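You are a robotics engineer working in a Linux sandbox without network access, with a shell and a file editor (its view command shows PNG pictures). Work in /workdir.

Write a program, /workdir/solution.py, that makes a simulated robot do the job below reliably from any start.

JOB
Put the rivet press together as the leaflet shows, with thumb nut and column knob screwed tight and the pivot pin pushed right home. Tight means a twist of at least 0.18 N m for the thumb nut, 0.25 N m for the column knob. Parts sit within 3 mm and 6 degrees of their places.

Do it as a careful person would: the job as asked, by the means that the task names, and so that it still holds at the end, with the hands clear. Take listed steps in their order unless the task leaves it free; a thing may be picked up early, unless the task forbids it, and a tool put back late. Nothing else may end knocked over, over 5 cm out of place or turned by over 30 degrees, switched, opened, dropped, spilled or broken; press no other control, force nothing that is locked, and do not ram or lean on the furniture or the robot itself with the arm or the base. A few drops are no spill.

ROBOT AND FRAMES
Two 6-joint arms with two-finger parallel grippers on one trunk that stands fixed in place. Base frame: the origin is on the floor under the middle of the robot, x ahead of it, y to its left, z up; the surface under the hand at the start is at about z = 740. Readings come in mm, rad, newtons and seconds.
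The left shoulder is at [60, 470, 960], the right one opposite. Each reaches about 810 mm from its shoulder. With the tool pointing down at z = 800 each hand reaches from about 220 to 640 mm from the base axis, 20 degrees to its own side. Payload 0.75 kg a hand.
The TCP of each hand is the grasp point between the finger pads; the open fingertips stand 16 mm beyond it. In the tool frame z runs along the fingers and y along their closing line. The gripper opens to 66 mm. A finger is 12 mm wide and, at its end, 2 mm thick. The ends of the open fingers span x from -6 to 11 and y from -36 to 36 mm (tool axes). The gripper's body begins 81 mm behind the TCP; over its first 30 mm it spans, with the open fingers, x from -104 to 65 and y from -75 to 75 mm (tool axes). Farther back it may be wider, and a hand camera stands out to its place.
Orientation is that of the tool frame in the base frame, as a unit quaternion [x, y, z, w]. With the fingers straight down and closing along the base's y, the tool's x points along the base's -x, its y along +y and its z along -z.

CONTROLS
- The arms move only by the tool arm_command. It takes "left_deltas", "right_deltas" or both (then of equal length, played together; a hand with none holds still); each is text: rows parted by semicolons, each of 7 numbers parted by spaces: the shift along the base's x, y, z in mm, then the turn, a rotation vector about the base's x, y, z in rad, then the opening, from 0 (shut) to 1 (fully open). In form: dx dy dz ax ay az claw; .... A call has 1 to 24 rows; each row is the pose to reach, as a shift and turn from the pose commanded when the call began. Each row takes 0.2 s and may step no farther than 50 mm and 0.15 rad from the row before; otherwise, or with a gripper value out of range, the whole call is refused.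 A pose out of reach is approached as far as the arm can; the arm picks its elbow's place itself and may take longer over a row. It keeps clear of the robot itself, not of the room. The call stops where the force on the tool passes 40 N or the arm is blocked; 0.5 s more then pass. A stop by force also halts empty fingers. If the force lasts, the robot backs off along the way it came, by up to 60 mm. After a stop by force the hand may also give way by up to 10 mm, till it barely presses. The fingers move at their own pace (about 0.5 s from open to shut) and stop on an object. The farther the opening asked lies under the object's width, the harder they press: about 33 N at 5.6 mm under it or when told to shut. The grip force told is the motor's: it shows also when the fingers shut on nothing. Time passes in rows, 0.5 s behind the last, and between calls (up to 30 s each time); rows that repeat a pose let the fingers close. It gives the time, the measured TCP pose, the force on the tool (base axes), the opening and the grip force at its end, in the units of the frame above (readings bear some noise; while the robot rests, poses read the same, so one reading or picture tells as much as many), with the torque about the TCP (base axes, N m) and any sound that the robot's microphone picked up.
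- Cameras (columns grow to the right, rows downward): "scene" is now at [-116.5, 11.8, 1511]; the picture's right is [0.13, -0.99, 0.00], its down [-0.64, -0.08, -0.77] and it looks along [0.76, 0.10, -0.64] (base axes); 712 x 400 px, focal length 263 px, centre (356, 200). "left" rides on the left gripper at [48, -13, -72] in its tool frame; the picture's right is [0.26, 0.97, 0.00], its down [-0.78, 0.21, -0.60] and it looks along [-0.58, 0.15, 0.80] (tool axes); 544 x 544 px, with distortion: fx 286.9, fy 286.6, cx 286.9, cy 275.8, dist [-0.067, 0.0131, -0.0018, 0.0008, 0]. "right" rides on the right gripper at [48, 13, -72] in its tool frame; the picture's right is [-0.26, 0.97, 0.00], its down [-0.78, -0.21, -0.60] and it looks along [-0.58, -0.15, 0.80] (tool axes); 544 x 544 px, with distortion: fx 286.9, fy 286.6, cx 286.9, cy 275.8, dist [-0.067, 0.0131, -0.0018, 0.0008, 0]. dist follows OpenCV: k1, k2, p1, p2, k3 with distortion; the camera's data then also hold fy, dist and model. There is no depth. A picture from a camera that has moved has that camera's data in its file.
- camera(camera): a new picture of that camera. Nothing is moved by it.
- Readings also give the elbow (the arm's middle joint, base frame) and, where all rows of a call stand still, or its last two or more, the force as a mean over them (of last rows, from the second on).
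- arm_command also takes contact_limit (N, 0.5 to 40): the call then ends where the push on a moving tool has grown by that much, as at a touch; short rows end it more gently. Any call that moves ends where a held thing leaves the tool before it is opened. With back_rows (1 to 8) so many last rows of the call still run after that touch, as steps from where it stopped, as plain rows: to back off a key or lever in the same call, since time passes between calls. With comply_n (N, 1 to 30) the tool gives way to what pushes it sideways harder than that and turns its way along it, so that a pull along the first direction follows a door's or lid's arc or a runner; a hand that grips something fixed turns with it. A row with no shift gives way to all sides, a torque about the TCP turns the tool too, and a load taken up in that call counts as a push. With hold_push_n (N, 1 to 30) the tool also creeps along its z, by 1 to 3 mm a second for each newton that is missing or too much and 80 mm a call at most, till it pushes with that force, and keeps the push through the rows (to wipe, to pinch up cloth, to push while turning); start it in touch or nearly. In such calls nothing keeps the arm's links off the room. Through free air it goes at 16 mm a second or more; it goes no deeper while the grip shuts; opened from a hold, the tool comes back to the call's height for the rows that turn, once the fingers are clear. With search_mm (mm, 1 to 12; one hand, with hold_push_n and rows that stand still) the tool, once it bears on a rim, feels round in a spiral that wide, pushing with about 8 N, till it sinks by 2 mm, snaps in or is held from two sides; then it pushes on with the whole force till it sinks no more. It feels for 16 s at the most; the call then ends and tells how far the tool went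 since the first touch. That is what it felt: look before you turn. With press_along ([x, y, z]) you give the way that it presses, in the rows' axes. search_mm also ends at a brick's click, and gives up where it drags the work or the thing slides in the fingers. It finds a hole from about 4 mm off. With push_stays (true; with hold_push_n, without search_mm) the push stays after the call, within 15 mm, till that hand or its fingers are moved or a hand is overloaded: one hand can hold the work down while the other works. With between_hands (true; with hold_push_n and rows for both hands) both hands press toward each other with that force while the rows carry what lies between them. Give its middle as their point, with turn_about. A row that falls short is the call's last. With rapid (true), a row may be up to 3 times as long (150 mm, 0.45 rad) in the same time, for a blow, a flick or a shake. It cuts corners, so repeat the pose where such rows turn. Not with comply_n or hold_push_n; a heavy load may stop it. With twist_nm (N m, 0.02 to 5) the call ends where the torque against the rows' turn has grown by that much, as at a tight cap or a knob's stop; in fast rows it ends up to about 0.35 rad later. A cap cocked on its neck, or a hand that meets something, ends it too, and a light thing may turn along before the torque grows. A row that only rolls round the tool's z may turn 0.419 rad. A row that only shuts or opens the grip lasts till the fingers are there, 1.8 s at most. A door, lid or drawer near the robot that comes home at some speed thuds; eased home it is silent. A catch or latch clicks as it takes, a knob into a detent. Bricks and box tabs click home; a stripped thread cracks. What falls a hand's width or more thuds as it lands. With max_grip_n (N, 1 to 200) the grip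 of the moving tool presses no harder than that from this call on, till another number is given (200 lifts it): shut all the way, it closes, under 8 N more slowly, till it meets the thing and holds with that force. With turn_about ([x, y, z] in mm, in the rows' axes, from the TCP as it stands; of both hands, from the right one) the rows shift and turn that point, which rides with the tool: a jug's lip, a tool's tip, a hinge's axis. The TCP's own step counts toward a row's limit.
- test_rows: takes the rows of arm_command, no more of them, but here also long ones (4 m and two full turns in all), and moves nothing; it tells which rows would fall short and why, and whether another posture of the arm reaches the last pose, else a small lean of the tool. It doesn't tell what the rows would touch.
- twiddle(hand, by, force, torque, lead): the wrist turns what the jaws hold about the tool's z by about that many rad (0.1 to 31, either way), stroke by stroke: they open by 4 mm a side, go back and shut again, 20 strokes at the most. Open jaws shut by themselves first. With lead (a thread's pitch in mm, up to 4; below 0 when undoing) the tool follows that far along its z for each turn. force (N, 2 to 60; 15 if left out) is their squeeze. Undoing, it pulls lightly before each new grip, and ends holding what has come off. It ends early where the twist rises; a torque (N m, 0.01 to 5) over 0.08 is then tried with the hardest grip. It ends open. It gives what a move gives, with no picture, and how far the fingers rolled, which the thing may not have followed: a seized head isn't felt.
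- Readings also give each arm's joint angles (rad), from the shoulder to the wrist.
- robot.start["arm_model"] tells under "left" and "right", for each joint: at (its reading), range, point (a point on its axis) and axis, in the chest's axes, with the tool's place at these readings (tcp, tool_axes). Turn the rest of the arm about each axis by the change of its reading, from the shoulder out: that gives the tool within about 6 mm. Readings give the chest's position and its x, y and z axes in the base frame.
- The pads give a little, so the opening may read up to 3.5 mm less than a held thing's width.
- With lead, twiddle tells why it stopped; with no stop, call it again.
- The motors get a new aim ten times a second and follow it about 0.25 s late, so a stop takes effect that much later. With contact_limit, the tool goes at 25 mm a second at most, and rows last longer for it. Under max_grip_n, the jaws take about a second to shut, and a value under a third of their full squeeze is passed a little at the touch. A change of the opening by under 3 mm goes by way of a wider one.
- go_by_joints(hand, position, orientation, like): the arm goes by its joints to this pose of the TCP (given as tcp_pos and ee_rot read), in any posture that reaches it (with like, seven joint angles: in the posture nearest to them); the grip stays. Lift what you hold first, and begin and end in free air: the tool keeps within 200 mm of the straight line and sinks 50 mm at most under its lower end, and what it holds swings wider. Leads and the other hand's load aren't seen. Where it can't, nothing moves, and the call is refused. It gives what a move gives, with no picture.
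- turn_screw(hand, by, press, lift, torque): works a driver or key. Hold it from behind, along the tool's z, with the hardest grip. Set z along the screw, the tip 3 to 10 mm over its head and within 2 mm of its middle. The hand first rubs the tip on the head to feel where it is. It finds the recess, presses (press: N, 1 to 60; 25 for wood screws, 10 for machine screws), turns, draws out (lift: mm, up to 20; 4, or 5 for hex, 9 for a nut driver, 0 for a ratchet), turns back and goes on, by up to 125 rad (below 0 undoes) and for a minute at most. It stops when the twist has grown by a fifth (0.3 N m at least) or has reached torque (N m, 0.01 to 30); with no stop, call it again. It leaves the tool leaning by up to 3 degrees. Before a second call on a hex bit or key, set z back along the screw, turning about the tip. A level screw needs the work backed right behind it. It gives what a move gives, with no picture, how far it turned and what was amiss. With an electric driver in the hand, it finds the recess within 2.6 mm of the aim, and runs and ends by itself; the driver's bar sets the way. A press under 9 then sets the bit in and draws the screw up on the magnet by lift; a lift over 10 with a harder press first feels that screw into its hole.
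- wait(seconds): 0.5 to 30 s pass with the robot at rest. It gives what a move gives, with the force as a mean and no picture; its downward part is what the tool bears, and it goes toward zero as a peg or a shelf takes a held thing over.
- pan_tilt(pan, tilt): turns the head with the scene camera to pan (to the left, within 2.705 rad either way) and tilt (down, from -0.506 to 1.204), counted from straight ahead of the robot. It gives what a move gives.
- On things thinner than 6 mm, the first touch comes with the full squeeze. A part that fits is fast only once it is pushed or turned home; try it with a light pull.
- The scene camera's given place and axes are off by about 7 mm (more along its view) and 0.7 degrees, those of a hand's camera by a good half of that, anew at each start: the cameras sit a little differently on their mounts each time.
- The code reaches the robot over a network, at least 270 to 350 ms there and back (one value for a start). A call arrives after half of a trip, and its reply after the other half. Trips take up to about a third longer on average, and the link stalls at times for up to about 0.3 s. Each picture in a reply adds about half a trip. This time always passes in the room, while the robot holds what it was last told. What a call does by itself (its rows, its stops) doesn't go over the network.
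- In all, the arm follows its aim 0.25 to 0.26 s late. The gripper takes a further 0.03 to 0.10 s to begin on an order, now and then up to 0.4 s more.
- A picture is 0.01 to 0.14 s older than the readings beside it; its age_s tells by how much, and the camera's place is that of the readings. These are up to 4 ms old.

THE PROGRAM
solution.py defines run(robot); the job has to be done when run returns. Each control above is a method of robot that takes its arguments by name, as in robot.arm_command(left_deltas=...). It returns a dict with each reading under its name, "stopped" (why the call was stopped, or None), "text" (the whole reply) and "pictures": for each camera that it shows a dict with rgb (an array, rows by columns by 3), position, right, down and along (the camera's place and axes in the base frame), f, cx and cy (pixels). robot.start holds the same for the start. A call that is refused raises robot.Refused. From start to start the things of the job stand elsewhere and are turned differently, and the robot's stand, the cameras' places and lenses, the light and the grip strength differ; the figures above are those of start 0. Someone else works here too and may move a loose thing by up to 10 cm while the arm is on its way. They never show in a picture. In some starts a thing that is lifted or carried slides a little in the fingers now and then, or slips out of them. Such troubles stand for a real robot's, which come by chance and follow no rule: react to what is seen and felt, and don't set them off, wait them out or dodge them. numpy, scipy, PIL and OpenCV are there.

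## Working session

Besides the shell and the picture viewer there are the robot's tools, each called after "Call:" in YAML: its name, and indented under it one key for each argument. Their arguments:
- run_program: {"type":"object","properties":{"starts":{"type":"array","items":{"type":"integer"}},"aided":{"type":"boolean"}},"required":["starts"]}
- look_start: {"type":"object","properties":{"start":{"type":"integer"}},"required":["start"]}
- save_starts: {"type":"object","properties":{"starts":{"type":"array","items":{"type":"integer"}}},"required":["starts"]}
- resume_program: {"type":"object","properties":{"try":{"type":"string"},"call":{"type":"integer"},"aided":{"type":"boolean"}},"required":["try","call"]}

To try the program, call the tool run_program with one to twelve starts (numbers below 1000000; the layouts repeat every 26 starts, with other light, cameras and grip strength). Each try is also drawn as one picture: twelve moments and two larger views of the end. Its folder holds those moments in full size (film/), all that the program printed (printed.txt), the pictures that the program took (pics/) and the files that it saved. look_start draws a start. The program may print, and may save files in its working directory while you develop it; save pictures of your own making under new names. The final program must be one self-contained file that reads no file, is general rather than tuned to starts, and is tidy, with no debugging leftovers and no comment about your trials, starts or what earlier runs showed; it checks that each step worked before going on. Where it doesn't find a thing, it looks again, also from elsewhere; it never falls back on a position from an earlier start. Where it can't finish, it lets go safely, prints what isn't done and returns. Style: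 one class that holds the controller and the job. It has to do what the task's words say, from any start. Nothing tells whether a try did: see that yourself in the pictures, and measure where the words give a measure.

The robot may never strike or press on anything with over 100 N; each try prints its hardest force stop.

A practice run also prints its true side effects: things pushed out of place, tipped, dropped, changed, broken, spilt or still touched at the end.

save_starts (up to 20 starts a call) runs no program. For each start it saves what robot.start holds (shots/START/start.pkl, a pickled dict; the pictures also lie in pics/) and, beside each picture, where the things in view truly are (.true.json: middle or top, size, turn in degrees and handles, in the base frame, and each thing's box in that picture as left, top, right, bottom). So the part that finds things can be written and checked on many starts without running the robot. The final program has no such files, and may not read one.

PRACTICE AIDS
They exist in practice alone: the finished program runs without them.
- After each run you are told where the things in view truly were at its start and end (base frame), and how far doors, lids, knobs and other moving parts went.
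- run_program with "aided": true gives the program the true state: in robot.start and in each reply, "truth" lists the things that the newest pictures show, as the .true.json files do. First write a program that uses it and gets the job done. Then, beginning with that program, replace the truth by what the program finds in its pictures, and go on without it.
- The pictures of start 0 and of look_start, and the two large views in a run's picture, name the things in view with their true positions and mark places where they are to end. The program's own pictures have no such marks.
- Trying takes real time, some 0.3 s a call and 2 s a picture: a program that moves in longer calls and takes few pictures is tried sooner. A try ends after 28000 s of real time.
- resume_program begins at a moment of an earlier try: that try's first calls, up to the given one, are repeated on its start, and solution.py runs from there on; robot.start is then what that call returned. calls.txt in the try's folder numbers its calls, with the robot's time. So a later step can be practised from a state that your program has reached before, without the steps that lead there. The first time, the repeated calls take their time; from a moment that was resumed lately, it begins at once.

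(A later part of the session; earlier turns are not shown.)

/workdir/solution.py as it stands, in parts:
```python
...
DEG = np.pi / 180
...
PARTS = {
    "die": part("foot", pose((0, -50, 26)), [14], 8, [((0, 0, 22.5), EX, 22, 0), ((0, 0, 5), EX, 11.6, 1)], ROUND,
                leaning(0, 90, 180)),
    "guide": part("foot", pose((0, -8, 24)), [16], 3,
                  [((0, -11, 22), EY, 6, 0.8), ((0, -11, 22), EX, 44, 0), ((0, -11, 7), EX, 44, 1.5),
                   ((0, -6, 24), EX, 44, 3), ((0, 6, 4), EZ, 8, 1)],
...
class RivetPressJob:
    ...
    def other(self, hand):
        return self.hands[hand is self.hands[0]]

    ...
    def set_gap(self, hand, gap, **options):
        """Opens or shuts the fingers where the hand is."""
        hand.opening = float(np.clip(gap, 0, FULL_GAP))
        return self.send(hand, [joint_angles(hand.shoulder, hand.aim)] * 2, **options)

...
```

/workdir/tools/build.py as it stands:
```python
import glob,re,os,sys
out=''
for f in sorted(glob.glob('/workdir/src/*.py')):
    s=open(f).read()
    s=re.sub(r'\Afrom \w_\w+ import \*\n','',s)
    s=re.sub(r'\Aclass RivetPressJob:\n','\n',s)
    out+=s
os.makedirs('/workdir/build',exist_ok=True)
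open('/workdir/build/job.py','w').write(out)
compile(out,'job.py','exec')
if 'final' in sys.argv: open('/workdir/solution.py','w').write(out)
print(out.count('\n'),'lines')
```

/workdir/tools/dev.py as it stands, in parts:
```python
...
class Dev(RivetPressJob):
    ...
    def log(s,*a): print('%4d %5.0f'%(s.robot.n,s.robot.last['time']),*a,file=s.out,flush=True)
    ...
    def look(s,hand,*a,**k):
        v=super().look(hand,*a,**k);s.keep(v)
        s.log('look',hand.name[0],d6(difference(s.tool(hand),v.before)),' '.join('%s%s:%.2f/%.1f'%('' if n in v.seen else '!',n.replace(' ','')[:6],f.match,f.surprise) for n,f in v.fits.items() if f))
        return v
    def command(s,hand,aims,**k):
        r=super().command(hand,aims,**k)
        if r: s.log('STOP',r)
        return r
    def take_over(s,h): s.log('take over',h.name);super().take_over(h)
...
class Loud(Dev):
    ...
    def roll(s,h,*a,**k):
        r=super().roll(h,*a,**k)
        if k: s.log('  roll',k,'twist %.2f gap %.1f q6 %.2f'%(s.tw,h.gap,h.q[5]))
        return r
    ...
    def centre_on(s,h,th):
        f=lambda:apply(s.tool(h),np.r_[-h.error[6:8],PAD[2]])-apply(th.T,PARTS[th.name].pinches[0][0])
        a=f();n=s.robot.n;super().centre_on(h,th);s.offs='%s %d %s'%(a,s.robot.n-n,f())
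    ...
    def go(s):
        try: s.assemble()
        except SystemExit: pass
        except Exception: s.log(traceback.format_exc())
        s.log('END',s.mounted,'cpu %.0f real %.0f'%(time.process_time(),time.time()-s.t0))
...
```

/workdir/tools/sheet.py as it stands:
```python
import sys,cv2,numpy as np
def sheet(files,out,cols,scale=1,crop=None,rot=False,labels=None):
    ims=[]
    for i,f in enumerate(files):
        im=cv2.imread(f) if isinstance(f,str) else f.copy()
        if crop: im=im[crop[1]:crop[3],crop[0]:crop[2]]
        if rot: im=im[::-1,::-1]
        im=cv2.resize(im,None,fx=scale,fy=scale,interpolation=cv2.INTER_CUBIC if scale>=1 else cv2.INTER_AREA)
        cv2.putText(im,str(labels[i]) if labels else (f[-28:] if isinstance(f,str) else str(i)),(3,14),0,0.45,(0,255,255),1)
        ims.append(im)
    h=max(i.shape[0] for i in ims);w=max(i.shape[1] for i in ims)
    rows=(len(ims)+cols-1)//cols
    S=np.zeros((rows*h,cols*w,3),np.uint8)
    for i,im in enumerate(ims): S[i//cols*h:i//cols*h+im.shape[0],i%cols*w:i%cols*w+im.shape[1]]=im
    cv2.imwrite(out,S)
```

```bash
cd /workdir; python3 tools/build.py; cat > tools/stub_tight.py <<'E'
import sys;sys.path[:0]=['/workdir/tools']
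from dev import *
class Tight(Loud):
    stop_after='knob'
    def ramp(s,h,th,sign):
        width=PARTS[th.name].pinches[0][2]
        s.roll(h,0);s.centre_on(h,th);s.look(s.other(h))
        yaw=lambda:s.robot.truth[th.name]['yaw']
        s.set_gap(h,0);y0=yaw();q0=h.q[5];rows=[]
        tz=lambda:float(Rotation.from_quat(s.robot.last[h.name+'_ee_rot']).as_matrix()[:,2]@s.robot.last[h.name+'_torque'])
        for k in range(22):
            s.command(h,[np.r_[0,0,0,sign*0.025*h.aim[:3,2]]]*3)
            d=(yaw()-y0+180)%360-180
            rows.append('%.2f/%.0f/%.1f'%(tz(),d,(h.q[5]-q0)/DEG))
            if abs(d)>=5 or abs(h.q[5]-q0)>14*DEG or abs(h.gap-width)>3.5: break
        s.log('RAMP',th.name,sign,'grip',s.robot.last[h.name+'_grasp_force'],' '.join(rows))
        s.take_over(h);s.set_gap(h,width+10)
    def screw_down(s,h,th):
        super().screw_down(h,th)
        s.ramp(h,th,1)
def run(robot):
    j=Tight(robot);j.limit=3600;j.max_sb=6;j.go()
E
cp tools/stub_tight.py solution.py; ls /tmp/STOP; python3 -c "
import sys;sys.path[:0]=['/workdir/tools']
exec(open('solution.py').read());print('ok')"; df -h /workdir | tail -1
```

```text
2412 lines
ok
/dev/vda        252G   13G   69G  16% /ls: cannot access '/tmp/STOP': No such file or directory
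```

Call:
run_program:
  starts: [162,163,164,165,166,167]
  aided: true

```text
start 162: the program ran to its end; ended at 1182 s after 528 calls; force stops 0; side effects: none; picture: runs/051_start162/film.png
truly, at the start (base frame, mm): press foot middle [598.0, 55.0, 805.0], turned -88.0 degrees; brass die middle [440.0, 40.0, 754.0], turned -23.0 degrees; edge guide middle [474.0, 484.0, 762.0], turned 89.0 degrees; column spacer middle [671.0, 230.0, 776.0], turned 109.0 degrees; press head middle [550.0, -55.0, 793.0], turned 100.0 degrees; return spring middle [582.0, -344.0, 753.0], turned 170.0 degrees; press ram middle [535.0, -363.0, 785.0], turned -163.0 degrees; press lever middle [543.0, -245.0, 785.0], turned -90.0 degrees; pivot pin middle [478.0, -159.0, 765.0], turned 162.0 degrees; thumb nut middle [546.0, 316.0, 767.0], turned -130.0 degrees; column knob middle [588.0, 208.0, 764.0], turned 14.0 degrees; ram board middle [543.0, -170.0, 759.0], turned -90.0 degrees; die board middle [543.0, 330.0, 750.0], turned -90.0 degrees
truly, at the end (base frame, mm): press foot middle [321.0, 121.0, 805.0], turned -102.0 degrees; brass die middle [272.0, 131.0, 780.0], turned 66.0 degrees; edge guide middle [313.0, 123.0, 780.0], turned -103.0 degrees; column spacer middle [375.0, 109.0, 796.0], turned -12.0 degrees; press head middle [323.0, 121.0, 871.0], turned -103.0 degrees; return spring middle [582.0, -344.0, 753.0], turned 170.0 degrees; press ram middle [535.0, -363.0, 785.0], turned -163.0 degrees; press lever middle [543.0, -245.0, 785.0], turned -90.0 degrees; pivot pin middle [478.0, -159.0, 765.0], turned 172.0 degrees; thumb nut middle [307.0, 81.0, 790.0], turned -51.0 degrees; column knob middle [375.0, 109.0, 875.0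], turned -88.0 degrees; die board middle [543.0, 330.0, 750.0], turned -90.0 degrees; ram board middle [543.0, -170.0, 759.0], turned -90.0 degrees; leaflet middle [810.0, 63.0, 873.0], turned -89.0 degrees

start 163: the program ran to its end; ended at 1212 s after 581 calls; force stops 0; side effects: none; picture: runs/051_start163/film.png
truly, at the start (base frame, mm): press foot middle [578.0, -91.0, 805.0], turned -98.0 degrees; brass die middle [400.0, -53.0, 754.0], turned -69.0 degrees; edge guide middle [556.0, 191.0, 765.0], turned 91.0 degrees; column spacer middle [619.0, 266.0, 781.0], turned 8.0 degrees; press head middle [579.0, -206.0, 793.0], turned -94.0 degrees; return spring middle [629.0, -304.0, 762.0], turned 161.0 degrees; press ram middle [404.0, -145.0, 785.0], turned -46.0 degrees; press lever middle [537.0, -395.0, 785.0], turned -90.0 degrees; pivot pin middle [472.0, -309.0, 765.0], turned 163.0 degrees; thumb nut middle [613.0, 19.0, 758.0], turned -74.0 degrees; column knob middle [642.0, 134.0, 764.0], turned 79.0 degrees; ram board middle [537.0, -320.0, 759.0], turned -90.0 degrees; die board middle [543.0, 180.0, 750.0], turned -90.0 degrees
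truly, at the end (base frame, mm): press foot middle [326.0, -114.0, 805.0], turned -77.0 degrees; brass die middle [277.0, -125.0, 780.0], turned -68.0 degrees; edge guide middle [318.0, -116.0, 780.0], turned -77.0 degrees; column spacer middle [379.0, -101.0, 796.0], turned 14.0 degrees; press head middle [328.0, -113.0, 871.0], turned -77.0 degrees; return spring middle [629.0, -304.0, 762.0], turned 161.0 degrees; press ram middle [298.0, -371.0, 785.0], turned -72.0 degrees; press lever middle [537.0, -395.0, 785.0], turned -90.0 degrees; pivot pin middle [472.0, -309.0, 765.0], turned 161.0 degrees; thumb nut middle [331.0, -156.0, 790.0], turned -101.0 degrees; column knob middle [379.0, -101.0, 875.0], turned 76.0 degrees; ram board middle [537.0, -320.0, 759.0], turned -90.0 degrees; die board middle [543.0, 180.0, 750.0], turned -90.0 degrees; leaflet middle [811.0, -71.0, 873.0], turned -91.0 degrees

start 164: the program ran to its end; ended at 1093 s after 504 calls; force stops 0; side effects: none; picture: runs/051_start164/film.png
truly, at the start (base frame, mm): press foot middle [580.0, -76.0, 805.0], turned -94.0 degrees; brass die middle [458.0, 339.0, 754.0], turned 145.0 degrees; edge guide middle [443.0, 228.0, 766.0], turned -141.0 degrees; column spacer middle [597.0, 359.0, 758.0], turned 63.0 degrees; press head middle [453.0, -169.0, 784.0], turned -90.0 degrees; return spring middle [445.0, -121.0, 753.0], turned 59.0 degrees; press ram middle [492.0, -249.0, 794.0], turned 130.0 degrees; press lever middle [534.0, -404.0, 785.0], turned -93.0 degrees; pivot pin middle [474.0, -314.0, 765.0], turned 156.0 degrees; thumb nut middle [510.0, 26.0, 758.0], turned 134.0 degrees; column knob middle [590.0, 27.0, 755.0], turned 89.0 degrees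; ram board middle [539.0, -329.0, 759.0], turned -93.0 degrees; die board middle [543.0, 180.0, 750.0], turned -90.0 degrees
truly, at the end (base frame, mm): press foot middle [323.0, -119.0, 805.0], turned -82.0 degrees; brass die middle [274.0, -126.0, 780.0], turned -2.0 degrees; edge guide middle [315.0, -120.0, 780.0], turned -82.0 degrees; column spacer middle [378.0, -111.0, 796.0], turned -82.0 degrees; press head middle [325.0, -118.0, 871.0], turned -83.0 degrees; return spring middle [296.0, 51.0, 753.0], turned 75.0 degrees; press ram middle [492.0, -249.0, 794.0], turned 130.0 degrees; press lever middle [534.0, -404.0, 785.0], turned -93.0 degrees; pivot pin middle [474.0, -314.0, 765.0], turned 156.0 degrees; thumb nut middle [324.0, -161.0, 790.0], turned -151.0 degrees; column knob middle [378.0, -111.0, 875.0], turned 179.0 degrees; ram board middle [539.0, -329.0, 759.0], turned -93.0 degrees; die board middle [543.0, 180.0, 750.0], turned -90.0 degrees; leaflet middle [802.0, -98.0, 873.0], turned -89.0 degrees

start 165: the program ran to its end; ended at 1199 s after 568 calls; force stops 0; side effects: none; picture: runs/051_start165/film.png
truly, at the start (base frame, mm): press foot middle [425.0, -41.0, 805.0], turned 86.0 degrees; brass die middle [528.0, 136.0, 763.0], turned -122.0 degrees; edge guide middle [419.0, 222.0, 762.0], turned -55.0 degrees; column spacer middle [566.0, 411.0, 772.0], turned 104.0 degrees; press head middle [371.0, -302.0, 784.0], turned -151.0 degrees; return spring middle [612.0, -58.0, 753.0], turned 75.0 degrees; press ram middle [672.0, -318.0, 785.0], turned 137.0 degrees; press lever middle [543.0, -345.0, 785.0], turned -90.0 degrees; pivot pin middle [478.0, -259.0, 765.0], turned 156.0 degrees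; thumb nut middle [560.0, 231.0, 767.0], turned -15.0 degrees; column knob middle [614.0, 128.0, 764.0], turned 127.0 degrees; ram board middle [543.0, -270.0, 759.0], turned -90.0 degrees; die board middle [543.0, 230.0, 750.0], turned -90.0 degrees
truly, at the end (base frame, mm): press foot middle [313.0, 141.0, 805.0], turned -113.0 degrees; brass die middle [267.0, 161.0, 780.0], turned -123.0 degrees; edge guide middle [306.0, 144.0, 780.0], turned -113.0 degrees; column spacer middle [364.0, 119.0, 796.0], turned 67.0 degrees; press head middle [315.0, 140.0, 871.0], turned -113.0 degrees; return spring middle [612.0, -58.0, 753.0], turned 75.0 degrees; press ram middle [672.0, -318.0, 785.0], turned 137.0 degrees; press lever middle [543.0, -345.0, 785.0], turned -90.0 degrees; pivot pin middle [478.0, -259.0, 765.0], turned 156.0 degrees; thumb nut middle [292.0, 105.0, 790.0], turned 68.0 degrees; column knob middle [363.0, 120.0, 875.0], turned 155.0 degrees; die board middle [543.0, 230.0, 750.0], turned -90.0 degrees

start 166: the program ran to its end; ended at 869 s after 404 calls; force stops 0; side effects: none; picture: runs/051_start166/film.png
truly, at the start (base frame, mm): press foot middle [392.0, 72.0, 805.0], turned -117.0 degrees; brass die middle [408.0, 409.0, 754.0], turned 76.0 degrees; edge guide middle [383.0, 278.0, 756.0], turned -150.0 degrees; column spacer middle [467.0, 459.0, 781.0], turned -45.0 degrees; press head middle [607.0, 81.0, 784.0], turned -12.0 degrees; return spring middle [543.0, -99.0, 762.0], turned 127.0 degrees; press ram middle [496.0, -362.0, 785.0], turned -4.0 degrees; press lever middle [543.0, -245.0, 785.0], turned -90.0 degrees; pivot pin middle [478.0, -159.0, 765.0], turned 156.0 degrees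; thumb nut middle [512.0, 250.0, 767.0], turned 138.0 degrees; column knob middle [569.0, 365.0, 764.0], turned 52.0 degrees; ram board middle [543.0, -170.0, 759.0], turned -90.0 degrees; die board middle [554.0, 352.0, 750.0], turned -91.0 degrees
truly, at the end (base frame, mm): press foot middle [313.0, 107.0, 805.0], turned -115.0 degrees; brass die middle [268.0, 128.0, 780.0], turned 21.0 degrees; edge guide middle [306.0, 111.0, 780.0], turned -116.0 degrees; column spacer middle [363.0, 83.0, 796.0], turned -25.0 degrees; press head middle [315.0, 107.0, 871.0], turned -116.0 degrees; return spring middle [543.0, -99.0, 762.0], turned 127.0 degrees; press ram middle [496.0, -362.0, 785.0], turned -4.0 degrees; press lever middle [543.0, -245.0, 785.0], turned -90.0 degrees; pivot pin middle [478.0, -159.0, 765.0], turned 156.0 degrees; thumb nut middle [291.0, 71.0, 790.0], turned -141.0 degrees; column knob middle [363.0, 83.0, 875.0], turned 165.0 degrees; ram board middle [543.0, -170.0, 759.0], turned -90.0 degrees; die board middle [554.0, 352.0, 750.0], turned -91.0 degrees

start 167: the program ran to its end; ended at 1194 s after 554 calls; force stops 0; side effects: none; picture: runs/051_start167/film.png
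truly, at the start (base frame, mm): press foot middle [583.0, 70.0, 805.0], turned -4.0 degrees; brass die middle [387.0, 441.0, 754.0], turned -68.0 degrees; edge guide middle [534.0, 329.0, 765.0], turned -140.0 degrees; column spacer middle [429.0, 151.0, 772.0], turned 98.0 degrees; press head middle [354.0, -34.0, 784.0], turned 11.0 degrees; return spring middle [342.0, -141.0, 753.0], turned 171.0 degrees; press ram middle [622.0, -98.0, 794.0], turned 127.0 degrees; press lever middle [543.0, -245.0, 785.0], turned -90.0 degrees; pivot pin middle [478.0, -159.0, 765.0], turned 158.0 degrees; thumb nut middle [607.0, 233.0, 767.0], turned 170.0 degrees; column knob middle [671.0, 308.0, 755.0], turned 40.0 degrees; die board middle [530.0, 330.0, 750.0], turned -86.0 degrees; ram board middle [543.0, -170.0, 759.0], turned -90.0 degrees
truly, at the end (base frame, mm): press foot middle [325.0, 117.0, 805.0], turned -99.0 degrees; brass die middle [276.0, 125.0, 780.0], turned -119.0 degrees; edge guide middle [317.0, 118.0, 780.0], turned -100.0 degrees; column spacer middle [379.0, 108.0, 796.0], turned 81.0 degrees; press head middle [327.0, 116.0, 871.0], turned -99.0 degrees; press ram middle [622.0, -98.0, 794.0], turned 127.0 degrees; press lever middle [543.0, -245.0, 785.0], turned -90.0 degrees; pivot pin middle [478.0, -159.0, 765.0], turned 158.0 degrees; thumb nut middle [313.0, 76.0, 790.0], turned 126.0 degrees; column knob middle [379.0, 108.0, 875.0], turned -70.0 degrees; die board middle [530.0, 330.0, 750.0], turned -86.0 degrees; ram board middle [543.0, -170.0, 759.0], turned -90.0 degrees; leaflet middle [779.0, 21.0, 873.0], turned -87.0 degrees
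```

```bash
cd /workdir; cp build/good_049.py solution.py; for d in runs/051_start*; do echo == $d; grep -h "RAMP\|SETBACK\|END\|Error" $d/out.txt | cut -c1-420; done
```

```text
== runs/051_start162
  41   120 SETBACK the die is not where it should be @ ['advance', 'bring_foot', 'set_aside', 'pick', 'take_hold', 'sighted']
 340   778 RAMP thumb nut 1 grip 23.7 -0.16/0/0.2 -0.22/0/1.7 -0.25/-1/3.1 -0.30/-1/4.0 -0.33/-2/5.8 -0.36/-2/6.7 -0.35/-3/7.8 -0.33/-3/9.9 -0.34/-4/11.3 -0.33/-4/12.8 -0.30/-4/13.8 -0.26/-5/15.9
 523  1176 RAMP knob 1 grip 23.4 -0.21/0/0.0 -0.37/-1/0.9 -0.44/-2/2.3 -0.43/-3/3.5 -0.44/-5/5.1
 528  1181 END ['die', 'guide', 'thumb nut', 'spacer', 'head', 'knob'] cpu 147 real 1780
== runs/051_start163
 372   797 RAMP thumb nut 1 grip 33.7 -0.23/0/0.2 -0.20/0/1.6 -0.12/0/2.9 -0.07/0/5.5 -0.21/-1/6.3 -0.19/-1/7.0 -0.20/-1/8.3 -0.34/-2/9.9 -0.29/-2/10.7 -0.35/-3/12.2 -0.30/-4/13.9 -0.39/-5/15.3
 576  1206 RAMP knob 1 grip 32.7 -0.16/-1/0.2 -0.51/-1/0.1 -0.66/-1/0.8 -0.61/-1/2.9 -0.60/-1/4.4 -0.56/-1/5.8 -0.43/-1/7.6 -0.46/-1/9.0 -0.49/-1/10.2 -0.33/-1/12.9 -0.35/-1/13.7 -0.41/-1/14.8
 581  1211 END ['die', 'guide', 'thumb nut', 'spacer', 'head', 'knob'] cpu 142 real 1873
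== runs/051_start164
 315   708 RAMP thumb nut 1 grip 31.8 -0.17/-1/0.2 -0.29/-1/1.3 -0.31/-2/2.6 -0.34/-3/4.1 -0.30/-4/5.5 -0.37/-5/6.9
 499  1086 RAMP knob 1 grip 32.0 -0.34/0/0.0 -0.38/-2/1.4 -0.40/-3/2.6 -0.39/-4/3.8 -0.58/-5/4.8
 504  1092 END ['die', 'guide', 'thumb nut', 'spacer', 'head', 'knob'] cpu 134 real 1683
== runs/051_start165
 357   787 RAMP thumb nut 1 grip 32.8 -0.11/0/0.7 -0.18/0/1.9 -0.23/-1/3.1 -0.30/-1/4.3 -0.32/-2/5.8 -0.36/-2/6.9 -0.38/-3/8.5 -0.36/-4/9.7 -0.39/-5/11.3
 563  1193 RAMP knob 1 grip 30.6 -0.22/0/-0.0 -0.39/-1/0.8 -0.39/-2/2.2 -0.38/-4/3.8 -0.58/-4/4.3 -0.57/-4/5.9 -0.54/-4/7.0 -0.50/-4/9.0 -0.44/-4/10.5 -0.44/-4/12.2 -0.27/-4/14.2
 568  1198 END ['die', 'guide', 'thumb nut', 'spacer', 'head', 'knob'] cpu 171 real 1767
== runs/051_start166
 232   511 RAMP thumb nut 1 grip 21.9 -0.17/-1/0.1 -0.22/-1/1.5 -0.24/-1/3.3 -0.22/-1/4.1 -0.28/-2/5.5 -0.28/-2/6.8 -0.33/-3/8.4 -0.31/-3/9.6 -0.29/-4/11.8 -0.36/-4/12.6 -0.33/-5/13.8
 399   863 RAMP knob 1 grip 20.9 -0.22/0/0.2 -0.31/0/1.3 -0.33/0/3.2 -0.34/0/4.1 -0.40/0/5.5 -0.41/-1/6.7 -0.45/-1/7.8 -0.52/-1/9.2 -0.59/-1/10.3 -0.67/-1/11.6 -0.71/-1/12.6 -0.61/-1/14.6
 404   868 END ['die', 'guide', 'thumb nut', 'spacer', 'head', 'knob'] cpu 107 real 1394
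== runs/051_start167
 345   781 RAMP thumb nut 1 grip 32.9 -0.24/0/0.8 -0.31/0/2.1 -0.29/-1/3.4 -0.26/-1/4.7 -0.23/-2/6.1 -0.18/-2/8.0 -0.20/-2/9.1 -0.21/-2/10.5 -0.17/-2/12.7 -0.19/-3/13.9 -0.20/-3/14.9
 549  1187 RAMP knob 1 grip 31.5 -0.20/0/0.2 -0.54/0/0.3 -0.58/0/1.4 -0.52/0/3.3 -0.37/0/4.9 -0.43/0/6.6 -0.44/0/7.8 -0.55/0/8.9 -0.65/0/10.1 -0.71/0/11.1 -0.80/0/12.3 -0.87/0/13.4 -0.92/0/14.4
 554  1192 END ['die', 'guide', 'thumb nut', 'spacer', 'head', 'knob'] cpu 157 real 1825
```

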